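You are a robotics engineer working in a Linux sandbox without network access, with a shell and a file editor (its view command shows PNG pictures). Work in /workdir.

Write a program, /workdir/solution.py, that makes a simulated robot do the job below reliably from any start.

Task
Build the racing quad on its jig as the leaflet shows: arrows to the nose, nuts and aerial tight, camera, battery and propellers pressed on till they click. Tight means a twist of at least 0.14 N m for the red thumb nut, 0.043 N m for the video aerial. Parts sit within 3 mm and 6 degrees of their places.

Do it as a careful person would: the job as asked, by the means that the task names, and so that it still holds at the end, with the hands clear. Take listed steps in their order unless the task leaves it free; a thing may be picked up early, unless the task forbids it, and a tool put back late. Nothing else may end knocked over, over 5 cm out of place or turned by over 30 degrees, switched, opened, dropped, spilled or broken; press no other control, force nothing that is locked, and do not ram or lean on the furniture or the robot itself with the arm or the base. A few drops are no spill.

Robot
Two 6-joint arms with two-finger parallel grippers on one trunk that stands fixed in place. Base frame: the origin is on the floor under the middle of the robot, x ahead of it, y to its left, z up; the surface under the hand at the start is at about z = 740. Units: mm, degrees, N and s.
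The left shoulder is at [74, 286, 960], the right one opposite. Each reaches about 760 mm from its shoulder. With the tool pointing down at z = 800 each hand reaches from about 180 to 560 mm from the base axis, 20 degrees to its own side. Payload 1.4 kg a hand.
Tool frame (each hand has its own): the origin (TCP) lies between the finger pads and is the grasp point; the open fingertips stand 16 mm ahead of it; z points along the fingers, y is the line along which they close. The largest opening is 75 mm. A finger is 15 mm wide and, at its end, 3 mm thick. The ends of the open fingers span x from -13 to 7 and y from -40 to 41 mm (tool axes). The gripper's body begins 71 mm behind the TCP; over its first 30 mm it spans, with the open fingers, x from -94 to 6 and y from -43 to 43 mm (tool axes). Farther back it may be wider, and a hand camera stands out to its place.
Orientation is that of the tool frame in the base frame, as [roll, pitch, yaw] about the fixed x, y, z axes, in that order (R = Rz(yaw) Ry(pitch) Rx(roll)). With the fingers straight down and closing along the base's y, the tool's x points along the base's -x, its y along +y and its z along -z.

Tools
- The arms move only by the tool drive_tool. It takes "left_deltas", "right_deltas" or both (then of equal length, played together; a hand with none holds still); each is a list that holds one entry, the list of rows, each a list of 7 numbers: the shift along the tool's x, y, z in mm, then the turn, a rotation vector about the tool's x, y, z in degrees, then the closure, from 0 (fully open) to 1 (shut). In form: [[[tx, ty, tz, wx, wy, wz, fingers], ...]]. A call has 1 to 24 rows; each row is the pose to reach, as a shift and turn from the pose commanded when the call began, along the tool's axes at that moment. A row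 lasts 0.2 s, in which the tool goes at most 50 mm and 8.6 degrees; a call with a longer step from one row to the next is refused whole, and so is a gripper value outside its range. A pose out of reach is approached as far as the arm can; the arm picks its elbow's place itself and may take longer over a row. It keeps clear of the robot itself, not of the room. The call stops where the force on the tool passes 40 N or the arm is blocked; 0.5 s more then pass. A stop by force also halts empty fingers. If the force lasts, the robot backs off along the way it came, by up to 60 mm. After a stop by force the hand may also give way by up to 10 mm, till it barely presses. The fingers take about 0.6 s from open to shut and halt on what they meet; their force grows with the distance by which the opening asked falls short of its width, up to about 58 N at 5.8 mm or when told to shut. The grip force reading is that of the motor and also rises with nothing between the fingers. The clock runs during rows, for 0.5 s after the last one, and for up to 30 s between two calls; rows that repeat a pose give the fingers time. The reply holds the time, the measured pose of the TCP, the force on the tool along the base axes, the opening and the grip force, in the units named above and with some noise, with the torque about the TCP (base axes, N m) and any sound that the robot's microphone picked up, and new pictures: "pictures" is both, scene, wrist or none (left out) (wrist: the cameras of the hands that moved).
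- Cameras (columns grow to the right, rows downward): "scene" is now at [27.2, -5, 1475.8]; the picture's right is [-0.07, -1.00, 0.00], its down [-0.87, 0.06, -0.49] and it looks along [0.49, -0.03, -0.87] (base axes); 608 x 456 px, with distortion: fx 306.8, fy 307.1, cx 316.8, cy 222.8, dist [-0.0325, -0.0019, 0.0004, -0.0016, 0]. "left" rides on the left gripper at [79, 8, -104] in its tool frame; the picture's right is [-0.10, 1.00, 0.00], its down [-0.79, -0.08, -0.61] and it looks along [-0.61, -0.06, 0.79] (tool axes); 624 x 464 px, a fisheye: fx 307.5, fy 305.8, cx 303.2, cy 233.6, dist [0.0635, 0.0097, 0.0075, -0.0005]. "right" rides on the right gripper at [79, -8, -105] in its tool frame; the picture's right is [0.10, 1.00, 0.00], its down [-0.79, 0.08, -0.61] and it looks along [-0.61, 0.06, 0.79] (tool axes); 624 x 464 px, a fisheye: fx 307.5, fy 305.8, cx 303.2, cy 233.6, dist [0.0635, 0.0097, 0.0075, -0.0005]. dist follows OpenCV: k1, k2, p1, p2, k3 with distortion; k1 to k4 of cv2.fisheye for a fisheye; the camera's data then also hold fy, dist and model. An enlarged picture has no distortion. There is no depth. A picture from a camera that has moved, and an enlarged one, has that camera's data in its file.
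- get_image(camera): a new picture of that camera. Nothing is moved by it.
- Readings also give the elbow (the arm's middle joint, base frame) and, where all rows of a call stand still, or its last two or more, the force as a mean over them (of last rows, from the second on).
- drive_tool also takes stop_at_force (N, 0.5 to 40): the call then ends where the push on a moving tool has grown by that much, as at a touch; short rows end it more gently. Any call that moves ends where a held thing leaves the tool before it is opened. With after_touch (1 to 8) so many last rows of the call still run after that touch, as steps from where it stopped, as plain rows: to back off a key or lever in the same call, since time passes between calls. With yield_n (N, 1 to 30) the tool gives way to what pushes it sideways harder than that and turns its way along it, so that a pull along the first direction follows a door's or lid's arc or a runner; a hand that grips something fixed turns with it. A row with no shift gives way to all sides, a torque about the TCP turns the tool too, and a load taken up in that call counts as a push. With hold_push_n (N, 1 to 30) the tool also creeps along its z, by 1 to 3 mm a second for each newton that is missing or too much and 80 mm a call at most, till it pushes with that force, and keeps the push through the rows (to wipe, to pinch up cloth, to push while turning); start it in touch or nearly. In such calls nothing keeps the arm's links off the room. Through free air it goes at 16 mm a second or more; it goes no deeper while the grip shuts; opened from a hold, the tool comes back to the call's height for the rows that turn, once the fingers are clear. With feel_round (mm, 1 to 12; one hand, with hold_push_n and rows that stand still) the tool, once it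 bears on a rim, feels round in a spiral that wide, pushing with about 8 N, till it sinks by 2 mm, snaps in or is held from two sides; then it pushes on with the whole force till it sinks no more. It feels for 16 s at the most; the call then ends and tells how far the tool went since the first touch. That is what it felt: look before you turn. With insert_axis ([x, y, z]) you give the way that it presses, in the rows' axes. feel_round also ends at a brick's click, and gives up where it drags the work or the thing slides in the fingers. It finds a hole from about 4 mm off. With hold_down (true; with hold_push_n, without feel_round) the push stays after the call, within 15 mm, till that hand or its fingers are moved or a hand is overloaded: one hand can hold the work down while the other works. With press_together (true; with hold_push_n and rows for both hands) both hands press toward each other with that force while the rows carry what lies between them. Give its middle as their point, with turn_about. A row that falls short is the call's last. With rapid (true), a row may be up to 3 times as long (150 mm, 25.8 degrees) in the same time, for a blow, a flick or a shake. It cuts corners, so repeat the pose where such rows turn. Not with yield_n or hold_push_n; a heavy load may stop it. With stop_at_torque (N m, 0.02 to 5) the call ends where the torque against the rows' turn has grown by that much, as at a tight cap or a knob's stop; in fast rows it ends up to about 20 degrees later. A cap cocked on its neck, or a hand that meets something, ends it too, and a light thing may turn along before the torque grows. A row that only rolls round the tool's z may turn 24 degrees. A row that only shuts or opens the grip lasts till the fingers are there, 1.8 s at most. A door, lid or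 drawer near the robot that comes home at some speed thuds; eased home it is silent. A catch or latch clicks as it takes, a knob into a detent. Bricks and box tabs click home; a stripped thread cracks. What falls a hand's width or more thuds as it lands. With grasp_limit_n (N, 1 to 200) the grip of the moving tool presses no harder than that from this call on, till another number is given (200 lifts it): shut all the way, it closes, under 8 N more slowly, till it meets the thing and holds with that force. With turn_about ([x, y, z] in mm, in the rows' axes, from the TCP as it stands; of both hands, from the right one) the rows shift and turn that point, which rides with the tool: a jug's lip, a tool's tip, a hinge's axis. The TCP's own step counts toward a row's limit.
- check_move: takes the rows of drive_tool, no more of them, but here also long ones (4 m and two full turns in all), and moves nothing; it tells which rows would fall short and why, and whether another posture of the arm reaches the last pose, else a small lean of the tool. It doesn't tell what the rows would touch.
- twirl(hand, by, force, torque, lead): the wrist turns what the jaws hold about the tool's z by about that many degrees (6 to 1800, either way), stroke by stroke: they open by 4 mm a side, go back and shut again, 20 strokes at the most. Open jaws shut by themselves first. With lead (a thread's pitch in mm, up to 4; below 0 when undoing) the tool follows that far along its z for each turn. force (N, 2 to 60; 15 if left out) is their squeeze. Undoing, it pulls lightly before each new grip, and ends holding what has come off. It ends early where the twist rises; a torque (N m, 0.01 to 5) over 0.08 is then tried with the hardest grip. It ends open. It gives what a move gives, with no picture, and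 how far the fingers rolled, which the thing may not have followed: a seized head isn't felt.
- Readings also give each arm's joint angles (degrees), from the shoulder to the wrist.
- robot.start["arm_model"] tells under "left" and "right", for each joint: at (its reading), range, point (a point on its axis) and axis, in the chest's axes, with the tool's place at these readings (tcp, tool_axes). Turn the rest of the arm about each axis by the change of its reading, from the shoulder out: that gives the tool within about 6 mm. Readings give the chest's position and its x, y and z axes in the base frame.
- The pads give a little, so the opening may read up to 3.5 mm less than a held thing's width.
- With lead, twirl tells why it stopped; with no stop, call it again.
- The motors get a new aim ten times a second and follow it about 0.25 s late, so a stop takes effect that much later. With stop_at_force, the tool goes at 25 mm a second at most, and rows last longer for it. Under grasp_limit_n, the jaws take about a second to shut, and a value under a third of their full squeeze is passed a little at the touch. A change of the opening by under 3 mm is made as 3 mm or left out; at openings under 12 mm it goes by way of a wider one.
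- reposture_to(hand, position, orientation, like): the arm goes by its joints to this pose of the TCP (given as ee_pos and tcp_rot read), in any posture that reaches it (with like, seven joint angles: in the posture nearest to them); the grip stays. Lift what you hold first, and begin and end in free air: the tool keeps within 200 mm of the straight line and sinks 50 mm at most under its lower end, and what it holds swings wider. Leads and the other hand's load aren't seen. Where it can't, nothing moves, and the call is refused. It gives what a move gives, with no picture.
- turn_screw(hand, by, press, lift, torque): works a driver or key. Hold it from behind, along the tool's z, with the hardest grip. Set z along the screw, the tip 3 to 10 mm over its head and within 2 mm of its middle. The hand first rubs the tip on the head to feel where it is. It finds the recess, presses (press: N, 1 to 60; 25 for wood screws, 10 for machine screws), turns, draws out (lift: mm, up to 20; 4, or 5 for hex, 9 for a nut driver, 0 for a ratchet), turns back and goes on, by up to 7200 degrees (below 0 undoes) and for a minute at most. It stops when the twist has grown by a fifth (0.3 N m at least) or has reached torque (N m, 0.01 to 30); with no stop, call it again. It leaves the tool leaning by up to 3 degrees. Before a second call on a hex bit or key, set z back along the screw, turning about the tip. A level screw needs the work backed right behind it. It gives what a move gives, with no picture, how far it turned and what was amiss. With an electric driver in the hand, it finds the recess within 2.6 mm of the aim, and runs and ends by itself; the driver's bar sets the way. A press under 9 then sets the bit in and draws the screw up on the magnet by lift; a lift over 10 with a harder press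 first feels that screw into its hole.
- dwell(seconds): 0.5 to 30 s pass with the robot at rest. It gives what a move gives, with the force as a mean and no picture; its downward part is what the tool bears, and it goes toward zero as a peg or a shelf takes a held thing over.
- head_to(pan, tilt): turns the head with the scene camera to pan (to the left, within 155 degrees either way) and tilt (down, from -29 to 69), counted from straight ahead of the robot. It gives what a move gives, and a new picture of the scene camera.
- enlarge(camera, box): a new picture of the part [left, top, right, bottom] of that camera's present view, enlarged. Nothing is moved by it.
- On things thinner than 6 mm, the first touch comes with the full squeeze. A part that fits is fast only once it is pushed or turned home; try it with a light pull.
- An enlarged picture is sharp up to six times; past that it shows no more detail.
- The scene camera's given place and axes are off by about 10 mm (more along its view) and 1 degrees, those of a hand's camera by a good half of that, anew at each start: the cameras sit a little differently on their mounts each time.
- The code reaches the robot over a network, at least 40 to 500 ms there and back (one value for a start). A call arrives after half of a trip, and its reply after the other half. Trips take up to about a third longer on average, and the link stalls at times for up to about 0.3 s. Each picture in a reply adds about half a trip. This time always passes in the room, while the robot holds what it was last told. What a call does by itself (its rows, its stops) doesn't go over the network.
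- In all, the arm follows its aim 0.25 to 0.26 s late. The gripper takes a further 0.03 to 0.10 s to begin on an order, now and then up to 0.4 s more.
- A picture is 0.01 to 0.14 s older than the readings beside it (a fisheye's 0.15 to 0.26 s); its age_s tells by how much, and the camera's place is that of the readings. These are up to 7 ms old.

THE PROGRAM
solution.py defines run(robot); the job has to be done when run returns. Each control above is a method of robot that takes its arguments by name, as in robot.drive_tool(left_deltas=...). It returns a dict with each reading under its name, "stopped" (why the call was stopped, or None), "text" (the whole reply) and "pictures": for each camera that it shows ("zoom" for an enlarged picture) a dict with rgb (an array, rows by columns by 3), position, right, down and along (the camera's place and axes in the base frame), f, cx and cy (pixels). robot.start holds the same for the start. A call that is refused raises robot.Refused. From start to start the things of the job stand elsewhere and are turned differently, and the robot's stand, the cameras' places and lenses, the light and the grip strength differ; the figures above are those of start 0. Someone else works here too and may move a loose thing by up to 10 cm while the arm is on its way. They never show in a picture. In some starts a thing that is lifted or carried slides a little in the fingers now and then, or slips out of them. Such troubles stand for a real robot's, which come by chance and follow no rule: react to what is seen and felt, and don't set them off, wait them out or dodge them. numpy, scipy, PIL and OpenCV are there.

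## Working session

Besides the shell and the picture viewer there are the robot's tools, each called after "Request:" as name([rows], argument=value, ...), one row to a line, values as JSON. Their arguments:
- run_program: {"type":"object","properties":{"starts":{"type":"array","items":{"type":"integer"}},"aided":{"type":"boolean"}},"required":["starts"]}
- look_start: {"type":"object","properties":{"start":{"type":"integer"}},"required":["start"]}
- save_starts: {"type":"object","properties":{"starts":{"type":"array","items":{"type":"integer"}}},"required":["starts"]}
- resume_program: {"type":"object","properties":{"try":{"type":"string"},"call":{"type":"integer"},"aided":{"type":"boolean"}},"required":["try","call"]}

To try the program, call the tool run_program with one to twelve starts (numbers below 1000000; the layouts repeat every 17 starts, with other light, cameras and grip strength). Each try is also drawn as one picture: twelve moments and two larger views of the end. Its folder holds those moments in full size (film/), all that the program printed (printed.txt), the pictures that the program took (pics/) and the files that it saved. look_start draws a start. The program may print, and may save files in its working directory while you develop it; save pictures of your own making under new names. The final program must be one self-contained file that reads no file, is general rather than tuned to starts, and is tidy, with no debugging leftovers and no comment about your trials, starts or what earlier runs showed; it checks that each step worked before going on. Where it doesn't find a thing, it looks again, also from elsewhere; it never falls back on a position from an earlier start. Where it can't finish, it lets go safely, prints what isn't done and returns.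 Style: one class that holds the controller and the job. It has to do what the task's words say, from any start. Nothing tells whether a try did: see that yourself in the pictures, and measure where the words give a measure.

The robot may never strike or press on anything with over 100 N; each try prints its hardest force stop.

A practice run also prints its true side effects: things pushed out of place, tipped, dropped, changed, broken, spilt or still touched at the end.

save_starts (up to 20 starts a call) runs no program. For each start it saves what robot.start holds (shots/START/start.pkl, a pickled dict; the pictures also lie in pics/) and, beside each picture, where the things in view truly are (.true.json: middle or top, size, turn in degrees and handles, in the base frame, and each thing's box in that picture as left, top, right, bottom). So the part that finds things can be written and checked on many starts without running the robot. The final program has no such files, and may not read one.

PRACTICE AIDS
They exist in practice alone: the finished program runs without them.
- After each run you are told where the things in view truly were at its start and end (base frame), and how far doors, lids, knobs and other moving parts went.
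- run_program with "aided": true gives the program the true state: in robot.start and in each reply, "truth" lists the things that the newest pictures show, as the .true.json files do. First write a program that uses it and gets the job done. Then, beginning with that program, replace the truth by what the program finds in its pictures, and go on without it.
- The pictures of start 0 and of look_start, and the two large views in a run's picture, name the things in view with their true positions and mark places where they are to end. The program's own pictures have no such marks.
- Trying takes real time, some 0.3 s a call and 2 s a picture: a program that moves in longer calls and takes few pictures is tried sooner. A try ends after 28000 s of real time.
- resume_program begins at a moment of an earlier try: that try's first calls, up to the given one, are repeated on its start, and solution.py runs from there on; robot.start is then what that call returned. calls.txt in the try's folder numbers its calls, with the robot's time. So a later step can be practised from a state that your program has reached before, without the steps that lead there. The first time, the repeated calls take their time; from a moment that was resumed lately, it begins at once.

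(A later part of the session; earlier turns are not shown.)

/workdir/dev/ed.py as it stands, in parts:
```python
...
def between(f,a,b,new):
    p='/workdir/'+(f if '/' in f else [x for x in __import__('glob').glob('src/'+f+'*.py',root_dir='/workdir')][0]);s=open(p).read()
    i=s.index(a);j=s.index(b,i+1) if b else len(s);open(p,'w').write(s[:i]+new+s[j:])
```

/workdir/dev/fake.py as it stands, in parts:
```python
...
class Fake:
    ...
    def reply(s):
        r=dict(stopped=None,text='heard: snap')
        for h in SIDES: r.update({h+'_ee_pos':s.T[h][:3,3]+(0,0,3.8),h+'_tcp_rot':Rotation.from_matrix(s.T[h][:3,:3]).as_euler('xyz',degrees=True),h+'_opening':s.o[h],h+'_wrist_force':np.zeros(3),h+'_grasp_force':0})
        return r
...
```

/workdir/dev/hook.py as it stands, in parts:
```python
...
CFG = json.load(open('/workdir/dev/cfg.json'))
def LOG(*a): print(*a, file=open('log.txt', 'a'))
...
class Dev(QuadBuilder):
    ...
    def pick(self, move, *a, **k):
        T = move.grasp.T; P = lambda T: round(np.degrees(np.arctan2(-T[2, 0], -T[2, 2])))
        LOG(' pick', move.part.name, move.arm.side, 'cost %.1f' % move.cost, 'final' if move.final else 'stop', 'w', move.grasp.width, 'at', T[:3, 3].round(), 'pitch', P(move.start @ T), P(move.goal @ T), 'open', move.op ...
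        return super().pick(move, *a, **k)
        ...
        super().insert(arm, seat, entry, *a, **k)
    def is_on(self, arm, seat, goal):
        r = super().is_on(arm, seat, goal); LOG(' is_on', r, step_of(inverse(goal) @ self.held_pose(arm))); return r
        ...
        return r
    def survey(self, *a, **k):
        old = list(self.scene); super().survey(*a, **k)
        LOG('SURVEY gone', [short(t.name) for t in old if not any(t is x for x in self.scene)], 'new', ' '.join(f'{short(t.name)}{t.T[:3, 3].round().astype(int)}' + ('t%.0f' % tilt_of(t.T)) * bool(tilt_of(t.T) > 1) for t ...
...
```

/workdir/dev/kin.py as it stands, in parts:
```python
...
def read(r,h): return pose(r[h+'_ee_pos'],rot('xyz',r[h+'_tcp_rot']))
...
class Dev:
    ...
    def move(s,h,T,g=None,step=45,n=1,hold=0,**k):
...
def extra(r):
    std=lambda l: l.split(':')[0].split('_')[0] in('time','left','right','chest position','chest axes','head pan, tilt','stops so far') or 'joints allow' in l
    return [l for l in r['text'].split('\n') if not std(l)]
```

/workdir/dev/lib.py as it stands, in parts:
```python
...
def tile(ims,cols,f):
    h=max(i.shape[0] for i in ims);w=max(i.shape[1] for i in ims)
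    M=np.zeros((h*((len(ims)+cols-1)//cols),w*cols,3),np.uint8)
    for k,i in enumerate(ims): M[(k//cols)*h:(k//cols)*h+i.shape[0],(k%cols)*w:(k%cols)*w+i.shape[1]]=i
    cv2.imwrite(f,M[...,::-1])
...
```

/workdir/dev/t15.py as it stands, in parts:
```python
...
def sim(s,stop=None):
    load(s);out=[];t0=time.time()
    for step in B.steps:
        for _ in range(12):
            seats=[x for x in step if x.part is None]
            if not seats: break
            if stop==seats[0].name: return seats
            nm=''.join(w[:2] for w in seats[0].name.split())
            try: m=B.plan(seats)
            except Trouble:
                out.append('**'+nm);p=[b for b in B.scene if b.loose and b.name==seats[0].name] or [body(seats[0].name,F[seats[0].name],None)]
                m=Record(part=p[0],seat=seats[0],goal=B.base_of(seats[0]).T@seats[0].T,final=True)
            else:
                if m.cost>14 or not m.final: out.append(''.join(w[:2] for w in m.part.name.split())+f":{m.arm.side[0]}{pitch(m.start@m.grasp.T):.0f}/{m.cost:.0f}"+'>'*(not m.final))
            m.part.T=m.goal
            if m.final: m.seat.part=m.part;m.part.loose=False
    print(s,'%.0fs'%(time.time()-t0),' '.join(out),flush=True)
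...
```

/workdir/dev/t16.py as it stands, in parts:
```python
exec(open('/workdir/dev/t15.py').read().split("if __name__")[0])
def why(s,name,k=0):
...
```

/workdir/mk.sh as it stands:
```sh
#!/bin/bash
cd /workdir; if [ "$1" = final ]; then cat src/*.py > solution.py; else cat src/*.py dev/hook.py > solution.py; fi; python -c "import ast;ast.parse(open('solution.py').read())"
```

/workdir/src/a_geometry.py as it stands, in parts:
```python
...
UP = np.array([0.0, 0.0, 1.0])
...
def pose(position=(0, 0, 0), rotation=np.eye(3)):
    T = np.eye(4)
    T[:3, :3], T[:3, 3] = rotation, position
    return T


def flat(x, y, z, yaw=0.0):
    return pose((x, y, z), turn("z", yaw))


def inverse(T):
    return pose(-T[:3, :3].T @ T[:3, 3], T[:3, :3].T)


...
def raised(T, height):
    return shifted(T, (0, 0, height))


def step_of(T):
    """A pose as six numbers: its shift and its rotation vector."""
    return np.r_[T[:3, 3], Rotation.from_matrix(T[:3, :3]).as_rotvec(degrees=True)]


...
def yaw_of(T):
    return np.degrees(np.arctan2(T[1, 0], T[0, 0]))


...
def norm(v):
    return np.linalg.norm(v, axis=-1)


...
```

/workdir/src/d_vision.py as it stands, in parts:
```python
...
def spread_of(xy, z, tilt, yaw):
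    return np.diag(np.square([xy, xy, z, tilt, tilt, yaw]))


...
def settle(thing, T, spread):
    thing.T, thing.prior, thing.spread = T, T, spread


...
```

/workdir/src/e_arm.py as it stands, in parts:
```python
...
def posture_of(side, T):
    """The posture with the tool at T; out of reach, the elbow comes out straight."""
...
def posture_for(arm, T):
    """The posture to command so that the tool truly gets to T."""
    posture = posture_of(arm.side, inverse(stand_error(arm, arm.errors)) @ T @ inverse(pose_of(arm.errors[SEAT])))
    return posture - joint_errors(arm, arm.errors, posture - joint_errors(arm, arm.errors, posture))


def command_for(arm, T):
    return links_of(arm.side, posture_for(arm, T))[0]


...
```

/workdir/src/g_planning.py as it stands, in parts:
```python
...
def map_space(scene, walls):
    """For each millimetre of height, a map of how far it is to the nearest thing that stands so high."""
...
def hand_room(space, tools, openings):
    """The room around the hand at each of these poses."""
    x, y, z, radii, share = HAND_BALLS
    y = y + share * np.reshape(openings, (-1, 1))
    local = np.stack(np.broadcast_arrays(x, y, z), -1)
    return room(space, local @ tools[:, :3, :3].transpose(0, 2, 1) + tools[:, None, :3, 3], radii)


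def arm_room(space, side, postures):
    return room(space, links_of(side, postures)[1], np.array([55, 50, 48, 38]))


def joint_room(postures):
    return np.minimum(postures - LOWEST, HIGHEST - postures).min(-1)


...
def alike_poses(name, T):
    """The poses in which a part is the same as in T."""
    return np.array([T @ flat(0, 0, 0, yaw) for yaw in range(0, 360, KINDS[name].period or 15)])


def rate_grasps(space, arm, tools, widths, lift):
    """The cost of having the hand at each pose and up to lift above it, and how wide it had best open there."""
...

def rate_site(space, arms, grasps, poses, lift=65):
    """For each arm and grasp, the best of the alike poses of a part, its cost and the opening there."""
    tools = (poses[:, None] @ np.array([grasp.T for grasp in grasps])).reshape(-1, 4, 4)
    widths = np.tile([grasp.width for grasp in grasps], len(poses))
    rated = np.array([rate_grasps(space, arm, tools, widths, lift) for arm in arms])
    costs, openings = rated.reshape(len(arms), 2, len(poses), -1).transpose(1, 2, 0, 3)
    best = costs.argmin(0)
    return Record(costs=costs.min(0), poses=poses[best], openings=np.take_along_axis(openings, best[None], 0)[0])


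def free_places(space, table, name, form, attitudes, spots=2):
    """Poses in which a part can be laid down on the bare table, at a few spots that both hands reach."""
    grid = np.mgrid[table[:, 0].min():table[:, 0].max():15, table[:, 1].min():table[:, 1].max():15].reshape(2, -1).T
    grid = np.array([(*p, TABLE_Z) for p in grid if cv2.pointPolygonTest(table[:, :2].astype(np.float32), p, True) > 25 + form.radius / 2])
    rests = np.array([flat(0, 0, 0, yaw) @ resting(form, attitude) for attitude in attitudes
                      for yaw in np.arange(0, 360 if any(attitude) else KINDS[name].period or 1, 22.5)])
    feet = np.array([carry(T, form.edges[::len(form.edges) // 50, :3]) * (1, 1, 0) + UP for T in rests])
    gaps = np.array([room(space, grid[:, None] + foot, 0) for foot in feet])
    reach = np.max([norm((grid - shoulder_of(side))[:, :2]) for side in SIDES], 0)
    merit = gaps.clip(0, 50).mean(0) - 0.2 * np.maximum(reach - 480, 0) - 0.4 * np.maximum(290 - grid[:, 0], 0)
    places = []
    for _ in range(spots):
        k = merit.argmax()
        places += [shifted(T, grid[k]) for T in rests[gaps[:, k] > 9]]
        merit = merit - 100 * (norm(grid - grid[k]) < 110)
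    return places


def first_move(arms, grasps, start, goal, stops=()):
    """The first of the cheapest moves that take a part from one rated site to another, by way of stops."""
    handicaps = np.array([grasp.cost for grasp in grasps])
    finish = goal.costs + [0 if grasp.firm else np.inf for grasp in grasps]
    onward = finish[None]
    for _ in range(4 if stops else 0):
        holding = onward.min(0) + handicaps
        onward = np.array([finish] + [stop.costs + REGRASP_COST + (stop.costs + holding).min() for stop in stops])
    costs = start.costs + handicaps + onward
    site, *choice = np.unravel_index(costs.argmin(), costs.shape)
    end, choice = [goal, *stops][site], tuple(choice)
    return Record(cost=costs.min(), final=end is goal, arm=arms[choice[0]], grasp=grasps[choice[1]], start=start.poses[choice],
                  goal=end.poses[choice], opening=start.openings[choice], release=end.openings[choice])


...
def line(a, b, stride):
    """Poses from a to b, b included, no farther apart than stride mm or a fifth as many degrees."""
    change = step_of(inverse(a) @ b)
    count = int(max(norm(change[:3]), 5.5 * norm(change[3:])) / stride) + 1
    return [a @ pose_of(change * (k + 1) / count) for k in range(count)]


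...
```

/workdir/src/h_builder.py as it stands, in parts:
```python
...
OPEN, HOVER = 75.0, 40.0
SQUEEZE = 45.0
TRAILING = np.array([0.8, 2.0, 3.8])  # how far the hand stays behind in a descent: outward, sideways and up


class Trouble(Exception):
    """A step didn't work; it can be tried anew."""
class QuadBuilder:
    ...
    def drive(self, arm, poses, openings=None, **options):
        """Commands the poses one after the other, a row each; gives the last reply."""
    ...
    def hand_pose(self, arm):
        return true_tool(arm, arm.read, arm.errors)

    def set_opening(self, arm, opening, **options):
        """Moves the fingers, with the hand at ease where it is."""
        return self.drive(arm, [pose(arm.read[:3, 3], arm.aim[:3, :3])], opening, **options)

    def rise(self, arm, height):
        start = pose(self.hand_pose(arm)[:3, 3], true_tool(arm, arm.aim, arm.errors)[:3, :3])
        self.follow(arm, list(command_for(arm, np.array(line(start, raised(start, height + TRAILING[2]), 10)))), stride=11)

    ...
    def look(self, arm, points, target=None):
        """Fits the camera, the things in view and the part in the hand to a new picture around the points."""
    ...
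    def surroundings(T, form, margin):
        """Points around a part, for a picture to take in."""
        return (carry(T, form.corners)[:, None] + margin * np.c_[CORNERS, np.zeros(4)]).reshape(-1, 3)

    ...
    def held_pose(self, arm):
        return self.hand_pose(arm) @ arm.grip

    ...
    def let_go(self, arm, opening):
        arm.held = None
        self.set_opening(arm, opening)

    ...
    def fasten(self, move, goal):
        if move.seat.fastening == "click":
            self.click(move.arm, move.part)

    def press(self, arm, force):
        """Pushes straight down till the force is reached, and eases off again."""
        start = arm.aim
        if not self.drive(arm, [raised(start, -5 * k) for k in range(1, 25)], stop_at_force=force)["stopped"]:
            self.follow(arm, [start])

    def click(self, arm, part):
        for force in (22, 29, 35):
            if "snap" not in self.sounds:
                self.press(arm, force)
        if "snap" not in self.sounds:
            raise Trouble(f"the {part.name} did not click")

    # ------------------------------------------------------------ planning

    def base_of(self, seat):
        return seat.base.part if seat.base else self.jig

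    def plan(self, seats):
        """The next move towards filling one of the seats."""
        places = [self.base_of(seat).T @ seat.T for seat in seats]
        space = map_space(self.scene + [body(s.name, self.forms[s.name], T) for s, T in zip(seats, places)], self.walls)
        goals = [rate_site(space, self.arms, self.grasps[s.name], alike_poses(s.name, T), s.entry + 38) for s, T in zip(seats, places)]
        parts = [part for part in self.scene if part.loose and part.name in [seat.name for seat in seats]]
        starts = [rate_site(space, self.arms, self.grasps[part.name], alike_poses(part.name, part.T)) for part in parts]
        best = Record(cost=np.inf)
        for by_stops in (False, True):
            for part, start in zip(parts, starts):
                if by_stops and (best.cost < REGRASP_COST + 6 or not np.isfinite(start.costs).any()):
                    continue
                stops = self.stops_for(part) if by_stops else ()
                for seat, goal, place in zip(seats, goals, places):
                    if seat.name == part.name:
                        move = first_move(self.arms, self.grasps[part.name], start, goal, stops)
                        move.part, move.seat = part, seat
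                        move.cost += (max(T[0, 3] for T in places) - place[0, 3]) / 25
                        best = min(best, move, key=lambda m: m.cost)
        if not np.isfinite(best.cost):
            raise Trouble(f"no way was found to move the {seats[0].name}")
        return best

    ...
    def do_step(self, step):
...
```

```bash
cd /workdir && grep "pick nut" runs/019_start0/log.txt; cat > dev/extra.py <<'E'
def experiment(b):
    arm=b.arms[1];part=arm.held
    seat=min(b.steps[8],key=lambda s:norm(((b.base_of(s).T@s.T)-b.held_pose(arm))[:3,3]));base=b.base_of(seat);G=base.T@seat.T
    b.look(arm,b.surroundings(G,part.form,15))
    grasp=inverse(arm.grip);space=map_space([t for t in b.scene if t is not part],b.walls)
    yaws=np.arange(-180,180,4.);y0=yaw_of(inverse(G)@b.held_pose(arm))
    tools=np.array([G@flat(0,0,0,y0+y)@grasp for y in yaws]);q=posture_for(arm,tools)
    ok=(joint_room(q)>4)&(hand_room(space,tools,28)>1)&(arm_room(space,arm.side,q)>0)
    print(''.join('#' if o else '.' for o in ok),joint_room(q)[::5],hand_room(space,tools,28)[::5])
    lo=hi=45
    while lo>0 and ok[lo-1]: lo-=1
    while hi<89 and ok[hi+1]: hi+=1
    hi=min(hi,lo+36);print(yaws[lo],yaws[hi])
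    b.let_go(arm,29);h=4.5;cur=0
    def rows(a,c,h0,h1):
        n=int(abs(c-a)/7.5)+2
        return list(command_for(arm,np.array([G@flat(0,0,z,y0+y)@grasp for y,z in zip(np.linspace(a,c,n),np.linspace(h0,h1,n))])))[1:]
    for k,force in enumerate([12]*22+[16,20,25,30,40,50,58]):
        r0=b.drive(arm,rows(cur,yaws[hi],h,h),29)
        if k%3==0:
            settle(part,G@flat(0,0,h),spread_of(.3,2,.3,1));part.loose=False;b.look(arm,b.surroundings(G,part.form,25));h=(inverse(base.T@seat.T)@part.T)[2,3]
            print('   nut at %.1f'%h,part.score,'hand',step_of(inverse(G@flat(0,0,h,y0+yaws[hi])@grasp)@b.hand_pose(arm)))
        r1=b.drive(arm,[arm.aim],0,grasp_limit_n=force)
        r=b.drive(arm,rows(yaws[hi],yaws[lo],h-3,h-4)+[command_for(arm,G@flat(0,0,h-4,y0+yaws[lo])@grasp)]*0);cur=yaws[lo]
        print(k,force,'Tz',*['%.2f'%x['right_ft_torque'][2] for x in (r0,r1,r)],'F',np.round(r['right_wrist_force']),r['right_opening'],r['right_grasp_force'],'lag %.1f'%step_of(arm.read@inverse(arm.aim))[5],r['stopped'] or '',b.sounds[-15:]);b.sounds=''
        b.drive(arm,[arm.aim],29)
    b.rise(arm,40)
E
echo '{"try":"019_start0","state":"look416"}' > dev/cfg.json; ./mk.sh
```

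```text
 pick nut right cost 0.8 final w 19.4 at [-3.  0. 22.] pitch 12 12 open 35.4 35.4 from [ 520. -188.  740.] to [478. -56. 809.]
```

Request:
resume_program(try="019_start0", call=415)

```text
start 0: the program ran to its end; ended at 1133 s after 112 calls; force stops 0; side effects: none; picture: runs/020_start0/film.png
truly, at the start (base frame, mm): bottom plate middle [394.0, -395.0, 768.0], turned 127.0 degrees; green motor arm middle [335.0, 194.0, 755.0], turned 94.0 degrees; green motor arm middle [460.0, 205.0, 755.0], turned 88.0 degrees; purple motor arm middle [363.0, 219.0, 755.0], turned 109.0 degrees; purple motor arm middle [489.0, 178.0, 755.0], turned 59.0 degrees; red speed controller board middle [363.0, -74.0, 746.0], turned -130.0 degrees; blue flight controller board middle [471.0, -124.0, 746.0], turned -85.0 degrees; yellow video transmitter board middle [321.0, -7.0, 746.0], turned -53.0 degrees; top plate middle [433.0, -240.0, 759.0], turned -90.0 degrees; spacer sleeve middle [600.0, -170.0, 767.0], turned -90.0 degrees; spacer sleeve middle [600.0, -225.0, 767.0], turned -90.0 degrees; green push-on propeller middle [514.0, 367.0, 745.0], turned -105.0 degrees; green push-on propeller middle [399.0, 305.0, 745.0], turned -80.0 degrees; purple push-on propeller middle [484.0, 378.0, 745.0], turned -112.0 degrees; purple push-on propeller middle [332.0, 357.0, 745.0], turned -80.0 degrees; red thumb nut middle [527.0, -184.0, 747.0], turned -13.0 degrees
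truly, at the end (base frame, mm): bottom plate middle [485.0, -2.0, 790.0], turned -91.0 degrees; green motor arm middle [438.0, 47.0, 780.0], turned 135.0 degrees; green motor arm middle [531.0, -48.0, 780.0], turned -46.0 degrees; purple motor arm middle [532.0, 46.0, 780.0], turned 45.0 degrees; purple motor arm middle [438.0, -47.0, 780.0], turned -134.0 degrees; red speed controller board middle [485.0, 0.0, 775.0], turned -90.0 degrees; blue flight controller board middle [485.0, 0.0, 787.0], turned -90.0 degrees; yellow video transmitter board middle [485.0, 0.0, 799.0], turned -90.0 degrees; top plate middle [486.0, 0.0, 812.0], turned -91.0 degrees; spacer sleeve middle [486.0, 52.0, 785.0], turned -62.0 degrees; spacer sleeve middle [485.0, -52.0, 785.0], turned -34.0 degrees; green push-on propeller middle [514.0, 367.0, 745.0], turned -105.0 degrees; green push-on propeller middle [399.0, 305.0, 745.0], turned -80.0 degrees; purple push-on propeller middle [484.0, 378.0, 745.0], turned -112.0 degrees; purple push-on propeller middle [332.0, 357.0, 745.0], turned -80.0 degrees; red thumb nut middle [484.0, -52.0, 815.0], turned -78.0 degrees
.4 10.7  9.   2.7  1.7  0.4]
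-52.0 92.0
   nut at 5.0 0.2857142857142857 hand [ 0.2  0.1 -0.8  0.4  0.1  0.1]
0 12 Tz -0.02 0.01 0.01 F [-2. -2.  2.] 18.1 11.5 lag 0.5  
1 12 Tz -0.01 -0.02 -0.01 F [ 0. -0. -0.] 18.1 11.0 lag 0.6  
2 12 Tz -0.03 0.01 0.06 F [-3. -2.  1.] 18.1 9.8 lag 0.5  
   nut at 4.3 0.3333333333333333 hand [-0.4  0.1 -3.6  0.4 -0.   0. ]
3 12 Tz 0.00 0.00 0.03 F [3. 2. 3.] 18.1 10.1 lag 0.7  
4 12 Tz 0.00 0.01 -0.01 F [-5. -3.  1.] 18.1 11.2 lag 0.7  
5 12 Tz -0.01 -0.01 0.05 F [-2. -2.  1.] 18.1 11.0 lag 0.8  
   nut at 3.4 0.2976190476190476 hand [-1.5 -0.4 -4.4  0.2  0.  -0. ]
6 12 Tz -0.03 -0.03 0.04 F [-4. -4.  1.] 18.1 11.2 lag 0.5  
7 12 Tz -0.03 0.00 0.05 F [-1. -2.  2.] 18.1 11.3 lag 0.7  
8 12 Tz -0.08 -0.02 0.05 F [4. 3. 1.] 18.1 11.0 lag 0.5  
   nut at 2.6 0.2976190476190476 hand [-0.4  0.4 -3.4  0.2  0.1  0.2]
9 12 Tz -0.03 -0.01 0.02 F [4. 3. 2.] 18.1 10.3 lag 0.5  
10 12 Tz -0.05 -0.06 0.04 F [-2. -2. -0.] 18.1 10.8 lag 0.7  
11 12 Tz -0.01 0.02 0.05 F [-3. -1.  1.] 18.1 10.6 lag 0.7  
   nut at 1.6 0.30952380952380953 hand [-0.8  0.4 -4.1  0.2  0.1  0.2]
12 12 Tz -0.01 -0.03 0.04 F [2. 0. 2.] 18.1 10.0 lag 0.6  
13 12 Tz 0.00 -0.02 0.05 F [2. 2. 1.] 18.2 10.6 lag 0.7  
14 12 Tz -0.06 0.01 0.04 F [-4. -2. -1.] 18.1 10.3 lag 0.7  
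   nut at 0.7 0.3333333333333333 hand [-0.7  0.2 -4.   0.3  0.1 -0.1]
15 12 Tz -0.01 -0.02 0.15 F [-4. -3.  1.] 18.8 14.8 lag 1.5  
16 12 Tz -0.03 0.01 0.08 F [-3. -2. -0.] 19.0 11.2 lag 1.3  
17 12 Tz -0.01 0.05 0.11 F [2. 2. 2.] 18.8 10.4 lag 1.0  
   nut at 0.7 0.27380952380952384 hand [-0.7  0.3 -2.5  0.2  0.1 -0. ]
18 12 Tz -0.02 0.03 0.10 F [-3. -2. -0.] 18.6 8.9 lag 0.9  
19 12 Tz -0.03 -0.03 0.06 F [-0. -2.  0.] 18.5 9.7 lag 1.1  
20 12 Tz 0.01 0.01 0.04 F [-4. -3.  2.] 18.4 10.0 lag 1.1  
   nut at 0.7 0.2619047619047619 hand [ 0.  -0.  -2.4  0.4 -0.1  0.1]
21 12 Tz -0.02 -0.05 0.12 F [-1. -1. -0.] 18.2 9.3 lag 1.1  
22 16 Tz -0.04 -0.01 0.20 F [-3. -2. -0.] 18.0 16.5 lag 1.2  
23 20 Tz 0.00 -0.04 0.01 F [1. 0. 0.] 0.0 19.8 lag 0.0 stopped in row 20 (right hand): the held thing left the tool; the commanded pose is now the measured one 
   nut at 0.5 0.2976190476190476 hand [-4.8  3.3 -1.1 -0.3 -0.8  0.1]
24 25 Tz -0.02 -0.03 -0.03 F [ 0. -1. -1.] 0.0 12.9 lag 0.0 stopped in row 9 (right hand): the held thing left the tool; the commanded pose is now the measured one 
k.py", line 53, in _answer
Refused: row 1 steps farther than a row can; nothing moved
```

```bash
cd /workdir && head -c 600 runs/020_start0/printed.txt; grep LOOK runs/020_start0/log.txt | cut -c1-60; cp runs/019_start0/start.pkl runs/020_start0/ 2>/dev/null; ls runs/020_start0/*.pkl
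```

```text
...............##########.......#####################################..................... [-51.8 -31.9 -11.8   4.8  10.3  15.6  20.1  23.1  24.6  24.2  22.2  18.6  13.8   8.3  -0.1 -20.4 -40.5 -60.3] [ 1.7  7.4 11.   8.7  2.7  0.4  0.4  1.7  2.7  6.7 10.7 10.4 10.4 10.7  9.   2.7  1.7  0.4]
-52.0 92.0
   nut at 5.0 0.2857142857142857 hand [ 0.2  0.1 -0.8  0.4  0.1  0.1]
0 12 Tz -0.02 0.01 0.01 F [-2. -2.  2.] 18.1 11.5 lag 0.5  
1 12 Tz -0.01 -0.02 -0.01 F [ 0. -0. -0.] 18.1 11.0 lag 0.6  
2 12 Tz -0.03 0.01 0.06 F [-3. -2.  1.] 18.1 9.8 lag 0.5  
   nut at 4.3 0.3333333333333333 hand [-0.4    416 LOOK f888 1.5s tip [ 0.   0.2  0.5 -0.  -0.1 -0. ] ji8
  419 LOOK f816 1.3s tip [1.  0.5 0.4 0.3 0.1 0.1] ji71 topl
  432 LOOK f828 1.3s tip [ 0.3 -0.4 -0.1  0.   0.  -0. ] ji7
  445 LOOK f828 1.1s tip [-0.2  0.2  0.1 -0.  -0.  -0. ] ji7
  458 LOOK f822 1.3s tip [ 0.4 -0.2  0.3  0.1  0.   0.1] ji7
  471 LOOK f824 1.3s tip [ 0.3 -0.1  0.2  0.1  0.   0.1] ji7
  484 LOOK f817 1.4s tip [ 0.2 -0.8  0.2 -0.   0.   0.1] ji6
  497 LOOK f821 1.4s tip [ 0.1  1.4  0.5  0.1  0.2 -0.2] ji6
  510 LOOK f824 1.3s tip [-0.3 -0.1 -0.4 -0.1  0.   0.2] ji6
  523 LOOK f792 1.5s tip [ 0.3  0.4  0.6  0.1  0.  -0.1] ji6
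runs/020_start0/look416.pkl
runs/020_start0/look419.pkl
runs/020_start0/look432.pkl
runs/020_start0/look445.pkl
runs/020_start0/look458.pkl
runs/020_start0/look471.pkl
runs/020_start0/look484.pkl
runs/020_start0/look497.pkl
runs/020_start0/look510.pkl
runs/020_start0/look523.pkl
runs/020_start0/start.pkl
```

View /workdir/runs/020_start0/ov416.jpg

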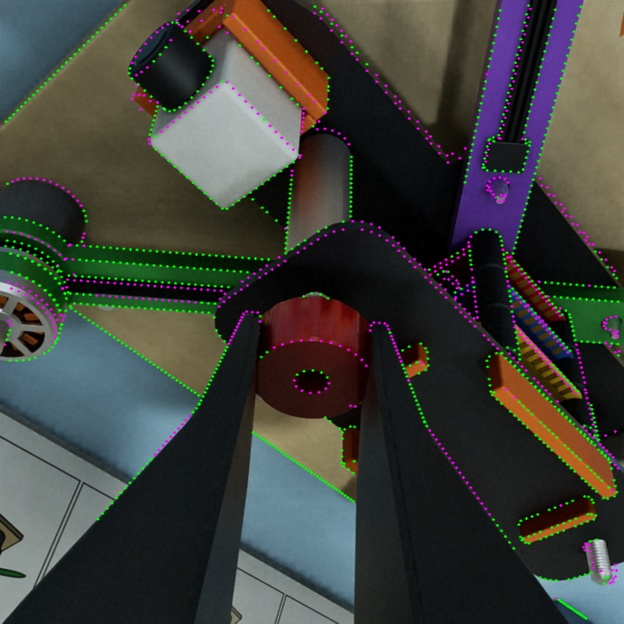

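```bash
cd /workdir && cat > dev/extra.py <<'E'
def experiment(b):
    arm=b.arms[1];part=[t for t in b.scene if t.name=='nut' and not t.loose][0]
    seat=min(b.steps[8],key=lambda s:norm(((b.base_of(s).T@s.T)-part.T)[:3,3]));base=b.base_of(seat);G=base.T@seat.T
    b.look(arm,b.surroundings(G,part.form,15))
    grasp=inverse(arm.grip);y0=yaw_of(inverse(G)@b.held_pose(arm))
    at=lambda y,z=-1:command_for(arm,G@flat(0,0,z,y0+y)@grasp)
    b.drive(arm,[at(0,4)],0,grasp_limit_n=50)
    y=0;hot=0;out=[]
    while y>-140:
        step=4 if hot else 7
        y-=step;r=b.drive(arm,[at(y)]*2)
        tz=r['right_ft_torque'][2];lag=step_of(arm.read@inverse(arm.aim))[5]
        out.append(f"{y}:{tz:.2f}/{lag:.1f}/{r['right_opening']}"+b.sounds+(r['stopped'] or ''));b.sounds=''
        hot=hot or lag>1.2
        if r['stopped']: break
    LOG(*out)
    b.drive(arm,[arm.aim],29);b.rise(arm,40)
E
echo '{"try":"020_start0","state":"look484"}' > dev/cfg.json; ./mk.sh
```

```text
(no output)
```

Request:
resume_program(try="020_start0", call=483)

```text
start 0: the program ran to its end; ended at 1041 s after 26 calls; force stops 0; side effects: none; picture: runs/021_start0/film.png
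truly, at the start (base frame, mm): bottom plate middle [394.0, -395.0, 768.0], turned 127.0 degrees; green motor arm middle [335.0, 194.0, 755.0], turned 94.0 degrees; green motor arm middle [460.0, 205.0, 755.0], turned 88.0 degrees; purple motor arm middle [363.0, 219.0, 755.0], turned 109.0 degrees; purple motor arm middle [489.0, 178.0, 755.0], turned 59.0 degrees; red speed controller board middle [363.0, -74.0, 746.0], turned -130.0 degrees; blue flight controller board middle [471.0, -124.0, 746.0], turned -85.0 degrees; yellow video transmitter board middle [321.0, -7.0, 746.0], turned -53.0 degrees; top plate middle [433.0, -240.0, 759.0], turned -90.0 degrees; spacer sleeve middle [600.0, -170.0, 767.0], turned -90.0 degrees; spacer sleeve middle [600.0, -225.0, 767.0], turned -90.0 degrees; green push-on propeller middle [514.0, 367.0, 745.0], turned -105.0 degrees; green push-on propeller middle [399.0, 305.0, 745.0], turned -80.0 degrees; purple push-on propeller middle [484.0, 378.0, 745.0], turned -112.0 degrees; purple push-on propeller middle [332.0, 357.0, 745.0], turned -80.0 degrees; red thumb nut middle [527.0, -184.0, 747.0], turned -13.0 degrees
truly, at the end (base frame, mm): bottom plate middle [485.0, -1.0, 790.0], turned -91.0 degrees; green motor arm middle [438.0, 47.0, 780.0], turned 135.0 degrees; green motor arm middle [532.0, -47.0, 780.0], turned -46.0 degrees; purple motor arm middle [532.0, 46.0, 780.0], turned 45.0 degrees; purple motor arm middle [438.0, -47.0, 780.0], turned -134.0 degrees; red speed controller board middle [485.0, 1.0, 775.0], turned -91.0 degrees; blue flight controller board middle [485.0, 1.0, 787.0], turned -91.0 degrees; yellow video transmitter board middle [485.0, 0.0, 799.0], turned -91.0 degrees; top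 plate middle [486.0, 1.0, 812.0], turned -91.0 degrees; spacer sleeve middle [486.0, 53.0, 785.0], turned -62.0 degrees; spacer sleeve middle [484.0, -51.0, 785.0], turned -34.0 degrees; green push-on propeller middle [514.0, 367.0, 745.0], turned -105.0 degrees; green push-on propeller middle [399.0, 305.0, 745.0], turned -80.0 degrees; purple push-on propeller middle [484.0, 378.0, 745.0], turned -112.0 degrees; purple push-on propeller middle [332.0, 357.0, 745.0], turned -80.0 degrees; red thumb nut middle [484.0, -51.0, 815.0], turned -71.0 degrees
```

```bash
cd /workdir && tail -4 runs/021_start0/log.txt | cut -c1-1200
```

```text
  507 drive r n2  [482.9 -54.6 833.6] F [-0. -1.  2.] o 17.5 g 42.8  
-7:0.04/0.1/18.1 -14:0.00/0.7/17.8 -21:0.00/0.2/17.6 -28:0.04/0.5/17.6 -35:0.02/0.7/17.6 -42:0.01/0.6/17.6 -49:0.03/0.5/17.6 -56:0.03/0.5/17.6 -63:0.02/0.5/17.6 -70:0.00/0.5/17.6 -77:-0.02/0.3/17.6 -84:-0.03/0.6/17.6 -91:0.02/0.5/17.5 -98:0.02/0.7/17.5 -105:0.02/0.6/17.5 -112:0.05/0.7/17.5 -119:0.04/1.0/17.5 -126:0.05/1.2/17.5 -130:0.05/1.3/17.5 -134:0.18/1.6/17.5 -138:0.11/1.8/17.5 -142:0.11/1.9/17.5
  508 drive r n1  [483.3 -53.6 832.4] F [ 0.  0. -0.] o 29.5 g 0.0  
  509 drive r n6  [484.  -54.3 873.7] F [2. 2. 0.] o 29.5 g 0.1  
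```

```bash
cd /workdir && python - <<'E'
s=open('dev/extra.py').read()
s=s.replace("    y=0;hot=0;out=[]\n","""    b.drive(arm,[at(y) for y in np.arange(-7,-99,-7)]);b.drive(arm,[arm.aim],29);b.drive(arm,[at(y,1) for y in np.arange(-91,1,7)]);b.drive(arm,[at(0,1)],0,grasp_limit_n=50)
    y=0;hot=1;out=[]
""").replace("b.drive(arm,[at(y)]*2)\n        tz=r['right_ft_torque'][2]","b.drive(arm,[at(y)]*2)\n        tz=r['right_ft_torque'][2];LOG(r['right_ft_torque'],r['right_wrist_force'],posture_of('right',arm.read)-posture_of('right',arm.aim))").replace("LOG(*out)","LOG('RES',*out)")
open('dev/extra.py','w').write(s)
E
./mk.sh
```

```text
(no output)
```

Request:
resume_program(try="020_start0", call=483)

```text
start 0: the program ran to its end; ended at 1063 s after 43 calls; force stops 0; side effects: none; picture: runs/022_start0/film.png
truly, at the start (base frame, mm): bottom plate middle [394.0, -395.0, 768.0], turned 127.0 degrees; green motor arm middle [335.0, 194.0, 755.0], turned 94.0 degrees; green motor arm middle [460.0, 205.0, 755.0], turned 88.0 degrees; purple motor arm middle [363.0, 219.0, 755.0], turned 109.0 degrees; purple motor arm middle [489.0, 178.0, 755.0], turned 59.0 degrees; red speed controller board middle [363.0, -74.0, 746.0], turned -130.0 degrees; blue flight controller board middle [471.0, -124.0, 746.0], turned -85.0 degrees; yellow video transmitter board middle [321.0, -7.0, 746.0], turned -53.0 degrees; top plate middle [433.0, -240.0, 759.0], turned -90.0 degrees; spacer sleeve middle [600.0, -170.0, 767.0], turned -90.0 degrees; spacer sleeve middle [600.0, -225.0, 767.0], turned -90.0 degrees; green push-on propeller middle [514.0, 367.0, 745.0], turned -105.0 degrees; green push-on propeller middle [399.0, 305.0,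 745.0], turned -80.0 degrees; purple push-on propeller middle [484.0, 378.0, 745.0], turned -112.0 degrees; purple push-on propeller middle [332.0, 357.0, 745.0], turned -80.0 degrees; red thumb nut middle [527.0, -184.0, 747.0], turned -13.0 degrees
truly, at the end (base frame, mm): bottom plate middle [485.0, -1.0, 790.0], turned -91.0 degrees; green motor arm middle [438.0, 47.0, 780.0], turned 135.0 degrees; green motor arm middle [532.0, -47.0, 780.0], turned -46.0 degrees; purple motor arm middle [532.0, 46.0, 780.0], turned 44.0 degrees; purple motor arm middle [438.0, -47.0, 780.0], turned -134.0 degrees; red speed controller board middle [485.0, 1.0, 775.0], turned -91.0 degrees; blue flight controller board middle [485.0, 1.0, 787.0], turned -91.0 degrees; yellow video transmitter board middle [485.0, 0.0, 799.0], turned -91.0 degrees; top plate middle [486.0, 1.0, 812.0], turned -91.0 degrees; spacer sleeve middle [486.0, 53.0, 785.0], turned -62.0 degrees; spacer sleeve middle [484.0, -51.0, 785.0], turned -34.0 degrees; green push-on propeller middle [514.0, 367.0, 745.0], turned -105.0 degrees; green push-on propeller middle [399.0, 305.0, 745.0], turned -80.0 degrees; purple push-on propeller middle [484.0, 378.0, 745.0], turned -112.0 degrees; purple push-on propeller middle [332.0, 357.0, 745.0], turned -80.0 degrees; red thumb nut middle [484.0, -51.0, 815.0], turned -113.0 degrees
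```

```bash
cd /workdir && grep RES runs/022_start0/log.txt | cut -c1-1200; grep "^\[" runs/022_start0/log.txt | awk 'NR%3==0' | sed 's/  */ /g'
```

```text
RES -4:-0.05/0.4/17.8 -8:0.01/0.7/17.6 -12:0.05/0.9/17.6 -16:0.02/0.5/17.6 -20:0.06/0.7/17.6 -24:0.05/0.7/17.6 -28:0.03/0.8/17.5 -32:0.02/1.1/17.5 -36:0.09/1.4/17.5 -40:0.12/1.2/17.5 -44:0.19/1.4/17.5 -48:0.07/1.3/17.5 -52:0.14/1.8/17.5 -56:0.14/1.8/17.5 -60:0.14/2.1/17.5 -64:0.20/2.1/17.5 -68:0.26/2.4/17.6 -72:0.26/2.5/17.6 -76:0.22/2.8/17.6 -80:0.30/2.7/17.6 -84:0.29/3.0/17.8 -88:0.31/3.3/17.8 -92:0.35/3.1/17.8 -96:0.39/3.5/17.8 -100:0.40/3.6/17.9 -104:0.37/3.5/18.2 -108:0.29/3.2/18.6 -112:0.28/2.7/18.7 -116:0.24/2.5/18.8 -120:0.14/2.1/18.8 -124:0.13/1.6/18.6 -128:0.06/1.0/18.2 -132:-0.03/0.6/17.9 -136:0.08/1.3/17.6 -140:0.21/2.3/17.5
[0.02, 0.03, 0.05] [-2.8, -2.7, 2.1] [-0. 0. -1. 1. -0.1 0.9]
[0.01, 0.0, 0.05] [-0.2, -0.1, -0.3] [-0.2 -0.2 -0.7 0.7 0. 1. ]
[0.05, -0.05, 0.09] [-0.5, -0.2, 0.8] [-0.2 -0.1 -0.9 1. 0.3 1.6]
[0.0, 0.0, 0.07] [-3.1, -2.1, 0.9] [-0.2 0.1 -1.1 1.2 0.1 1.6]
[-0.03, 0.02, 0.14] [1.1, 0.9, 2.7] [-0.2 -0. -1. 1.3 0.3 2.4]
[0.07, -0.06, 0.26] [-0.7, -2.8, -0.1] [-0.2 0.1 -1.2 1.4 0.4 2.7]
[-0.04, 0.01, 0.29] [2.4, 0.2, 1.0] [-0.1 -0.2 -0.7 0.9 0.3 3.1]
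[-0.1, 0.05, 0.39] [0.7, -0.2, 2.8] [-0. -0.4 -0.4 0.6 0.2 3.5]
[-0.09, 0.0, 0.29] [-0.1, -1.8, -1.1] [-0.1 -0.1 -0.9 0.8 0.3 3.3]
[0.0, 0.02, 0.14] [0.1, -1.7, 0.0] [-0. -0.3 -0.5 0.1 -0.2 2.2]
[0.08, 0.02, -0.03] [3.9, 1.7, 0.9] [-0.2 -0.3 -0.5 0.1 -0.3 0.9]
```

```bash
cd /workdir && ./ed <<'E'
between('g_p',"def rate_site(","def free_places(",'''def rate_site(space, arms, grasps, poses, lift=65, turning=False):
    """For each arm and grasp, the best of the alike poses of a part, its cost and the opening there.
    For turning, the hand has to be free to make a clockwise stroke from that pose."""
    tools = (poses[:, None] @ np.array([grasp.T for grasp in grasps])).reshape(-1, 4, 4)
    widths = np.tile([grasp.width for grasp in grasps], len(poses))
    rated = np.array([rate_grasps(space, arm, tools, widths, lift) for arm in arms])
    costs, openings = rated.reshape(len(arms), 2, len(poses), -1).transpose(1, 2, 0, 3)
    strokes = np.zeros_like(costs)
    if turning:
        steps = np.arange(3, 11)
        runs = np.maximum.accumulate([np.roll(costs, k, 0) for k in range(11)])[steps] + 50 / steps[:, None, None, None] - 5
        costs, strokes = runs.min(0), steps[runs.argmin(0)] * 360 / len(poses)
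    best = costs.argmin(0)
    openings, strokes = (np.take_along_axis(values, best[None], 0)[0] for values in (openings, strokes))
    return Record(costs=costs.min(0), poses=poses[best], openings=openings, strokes=strokes)


''')
sub('g_p',"release=end.openings[choice])","release=end.openings[choice], stroke=end.strokes[choice])")
sub('h_',"alike_poses(s.name, T), s.entry + 38) for s, T in zip(seats, places)]","alike_poses(s.name, T), s.entry + 38, s.fastening == \"thread\")\n                 for s, T in zip(seats, places)]",
'''            self.click(move.arm, move.part)
''','''            self.click(move.arm, move.part)
        elif move.seat.fastening == "thread":
            self.screw(move, goal)

    def turn_hand(self, arm, goal, grasp, start, end, height, openings=None, **options):
        """Turns the grasp about the goal's axis from one angle to another; gives the reply and the twist at the end."""
        angles = np.linspace(start, end, int(abs(end - start) / 8.1) + 2)
        rows = list(command_for(arm, np.array([goal @ flat(0, 0, height, angle) @ grasp.T for angle in angles])))
        reply = self.drive(arm, line(arm.aim, rows[0], 40) + rows[1:] + rows[-1:], openings, **options)
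        return reply, (step_of(arm.read @ inverse(arm.aim))[5] - FREE_LAG) * WRIST_STIFFNESS

    def screw(self, move, goal):
        """Turns the part down its thread, stroke by stroke, till it is tight."""
        arm, part, grasp = move.arm, move.part, move.grasp
        height, angle, turned, careful = self.held_pose(arm)[2, 3] - goal[2, 3], 0.0, 0.0, False
        arm.held = None
        while turned < 9 * 360:
            level = max(0.0, height - PITCH * turned / 360)
            if angle < 6 - move.stroke:
                self.set_opening(arm, grasp.width + 9)
                self.turn_hand(arm, goal, grasp, angle, 0, level + 1.5)
                self.set_opening(arm, 0, grasp_limit_n=SQUEEZE)
                angle = 0.0
            end = max(angle - 8 if careful else -180, -move.stroke)
            reply, twist = self.turn_hand(arm, goal, grasp, angle, end, level - 2, **({} if careful else {"stop_at_torque": 0.1}))
            if reply["stopped"]:
                end = yaw_of(inverse(goal) @ self.hand_pose(arm) @ inverse(grasp.T))
            elif twist > TWISTS[part.name]:
                return
            angle, turned, careful = end, turned + angle - end, reply["stopped"] or twist > 0.06
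        raise Trouble(f"the {part.name} did not get tight")
''',
"SQUEEZE = 45.0\n","SQUEEZE = 45.0\nPITCH, TWISTS = 0.8, {\"nut\": 0.25, \"aerial\": 0.1}\nFREE_LAG, WRIST_STIFFNESS = 0.6, 0.13\n")
sub('dev/hook.py',"    def is_on(",'''    def turn_hand(self, arm, goal, grasp, start, end, *a, **k):
        r, twist = super().turn_hand(arm, goal, grasp, start, end, *a, **k)
        if end < start: LOG(f"   turn {start:.0f} {end:.0f} twist {twist:.2f} Tz {r[arm.side + '_ft_torque'][2]} o {arm.gap}", step_of(inverse(goal) @ self.hand_pose(arm) @ inverse(grasp.T)), 'STOP' * bool(r['stopped']))
        return r, twist
    def is_on(''', "'open', move.opening, move.release,","'open', move.opening, move.release, 'stroke', move.stroke,")
sub('dev/fake.py',"    def survey(","    def turn_hand(self,*a,**k): return super().turn_hand(*a,**k)[0],np.random.rand()*.27\n    def survey(","h+'_grasp_force':0","h+'_grasp_force':0,h+'_ft_torque':[0,0,0]")
sub('dev/t15.py',"if m.cost>14 or not m.final:","if m.cost>14 or not m.final or 0<m.stroke<120:","+'>'*(not m.final))","+'>'*(not m.final)+f's{m.stroke:.0f}'*bool(m.stroke))")
E
echo > dev/extra.py; ./mk.sh; (python dev/t15.py 0 1 2 3 4 5 6 7 > /tmp/a.txt 2>&1 &  python dev/t15.py 8 9 10 11 12 13 14 15 > /tmp/b.txt 2>&1; wait); cat /tmp/a.txt /tmp/b.txt;  python dev/fake.py 4
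```

```text
0 12s puar:l22/19 puar:l22/19 grar:l22/14 ca:l-0/34> ca:l-39/19> nu:r12/5s90 ae:r40/11s90 grpr:l40/15 ba:l-12/18>
1 19s puar:l32/21 **rebo blbo:r12/16> ca:l30/43> ca:l-39/24> sl:r40/16 nu:l22/8s105 ae:r32/22> ba:l22/24> grpr:l-22/27>
2 7s **ca nu:l22/6s90 nu:r32/9s75 ae:r32/17>
3 12s yebo:r-0/14> ca:l-15/35> ca:l-39/20> nu:r12/4s105
4 10s blbo:r22/15> ca:l-22/18> sl:r40/16 nu:l22/6s105 nu:r32/11s105 ae:r32/19> ba:l-12/15>
5 10s bopl:r1/15> **ca nu:r12/5s90 nu:r47/14s75 ae:r47/13s90 grpr:l47/19
6 7s nu:l22/7s75 nu:r32/9s75 ae:l47/17s150
7 12s ca:l-0/37> ca:l47/22> nu:r40/7s90 **grpr
Traceback (most recent call last):
  File "/workdir/dev/t15.py", line 30, in <module>
    for s in map(int,sys.argv[1:]): sim(s)
                                    ~~~^^^
  File "/workdir/dev/t15.py", line 13, in sim
    load(s);out=[];t0=time.time()
    ~~~~^^^
  File "/workdir/dev/t15.py", line 6, in load
    scene=[body(n,F[n],T) for n,T in S[s][0]];lf=[b for b in scene if b.name=='leaflet'][0]
                                     ~^^^
KeyError: 8
4 calls 425 rows 4001 30.868016242980957
```

```bash
cd /workdir && cat > dev/extra.py <<'E'
def experiment(b):
    b.steps=[[s for s in st] for st in b.steps];CFG['until']=99
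    arm=b.arms[1];part=[t for t in b.scene if t.name=='nut' and not t.loose][0]
    seat=min(b.steps[8],key=lambda s:norm(((b.base_of(s).T@s.T)-part.T)[:3,3]));base=b.base_of(seat);G=base.T@seat.T
    b.look(arm,b.surroundings(G,part.form,15))
    grasp=Record(T=inverse(arm.grip),width=19.4);y0=yaw_of(inverse(G)@b.held_pose(arm))
    b.set_opening(arm,0,grasp_limit_n=45)
    b.screw(Record(arm=arm,part=part,grasp=grasp,stroke=135),G@flat(0,0,0,y0));b.let_go(arm,30);b.rise(arm,35);seat.part=part
    def screw(move,goal):
        arm, part, grasp = move.arm, move.part, move.grasp
        height, angle, turned, careful = b.held_pose(arm)[2, 3] - goal[2, 3], 0.0, 0.0, 0
        arm.held = None;n=0
        while turned < 9 * 360 and n<45:
            level = max(0.0, height - PITCH * turned / 360)
            if angle < 6 - move.stroke:
                b.set_opening(arm, grasp.width + 9);b.turn_hand(arm, goal, grasp, angle, 0, level + 1.5);n-=0
                if int(turned/move.stroke+.5)%4==1:
                    settle(part,raised(goal,level),spread_of(.3,2,.3,1));part.loose=False;b.look(arm,b.surroundings(goal,part.form,25));LOG('   AT',turned,(part.T-goal)[2,3])
                b.set_opening(arm, 0, grasp_limit_n=SQUEEZE);angle = 0.0
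            end = max(angle - (6 if careful else 45), -move.stroke)
            reply, twist = b.turn_hand(arm, goal, grasp, angle, end, level - 2)
            angle, turned = end, turned + angle - end
            careful=careful or twist>.07;n+=careful
            if 'crack' in b.sounds or reply['stopped']: break
    b.screw=screw
    for st in b.steps[9:]:
        try: b.do_step(st)
        except Trouble as e: LOG('GAVE UP',e)
E
./mk.sh
```

```text
(no output)
```

Request:
resume_program(try="020_start0", call=483)

```text
start 0: the program ran to its end; ended at 1299 s after 157 calls; force stops 0; side effects: quad prop2 is still touched; picture: runs/023_start0/film.png
truly, at the start (base frame, mm): bottom plate middle [394.0, -395.0, 768.0], turned 127.0 degrees; green motor arm middle [335.0, 194.0, 755.0], turned 94.0 degrees; green motor arm middle [460.0, 205.0, 755.0], turned 88.0 degrees; purple motor arm middle [363.0, 219.0, 755.0], turned 109.0 degrees; purple motor arm middle [489.0, 178.0, 755.0], turned 59.0 degrees; red speed controller board middle [363.0, -74.0, 746.0], turned -130.0 degrees; blue flight controller board middle [471.0, -124.0, 746.0], turned -85.0 degrees; yellow video transmitter board middle [321.0, -7.0, 746.0], turned -53.0 degrees; top plate middle [433.0, -240.0, 759.0], turned -90.0 degrees; spacer sleeve middle [600.0, -170.0, 767.0], turned -90.0 degrees; spacer sleeve middle [600.0, -225.0, 767.0], turned -90.0 degrees; green push-on propeller middle [514.0, 367.0, 745.0], turned -105.0 degrees; green push-on propeller middle [399.0, 305.0, 745.0], turned -80.0 degrees; purple push-on propeller middle [484.0, 378.0, 745.0], turned -112.0 degrees; purple push-on propeller middle [332.0, 357.0, 745.0], turned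 -80.0 degrees; red thumb nut middle [527.0, -184.0, 747.0], turned -13.0 degrees
truly, at the end (base frame, mm): bottom plate middle [484.0, -1.0, 790.0], turned -90.0 degrees; green motor arm middle [438.0, 47.0, 780.0], turned 135.0 degrees; green motor arm middle [532.0, -47.0, 780.0], turned -45.0 degrees; purple motor arm middle [532.0, 47.0, 780.0], turned 43.0 degrees; purple motor arm middle [438.0, -47.0, 780.0], turned -134.0 degrees; red speed controller board middle [485.0, 1.0, 775.0], turned -90.0 degrees; blue flight controller board middle [485.0, 1.0, 787.0], turned -90.0 degrees; yellow video transmitter board middle [485.0, 1.0, 799.0], turned -90.0 degrees; top plate middle [485.0, 1.0, 812.0], turned -90.0 degrees; spacer sleeve middle [485.0, 53.0, 785.0], turned -61.0 degrees; spacer sleeve middle [485.0, -51.0, 785.0], turned -33.0 degrees; green push-on propeller middle [514.0, 367.0, 745.0], turned -105.0 degrees; green push-on propeller middle [410.0, 74.0, 791.0], turned 134.0 degrees; purple push-on propeller middle [522.0, 88.0, 902.0], turned -141.0 degrees; purple push-on propeller middle [332.0, 357.0, 745.0], turned -80.0 degrees; red thumb nut middle [484.0, -52.0, 815.0], turned -87.0 degrees
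```

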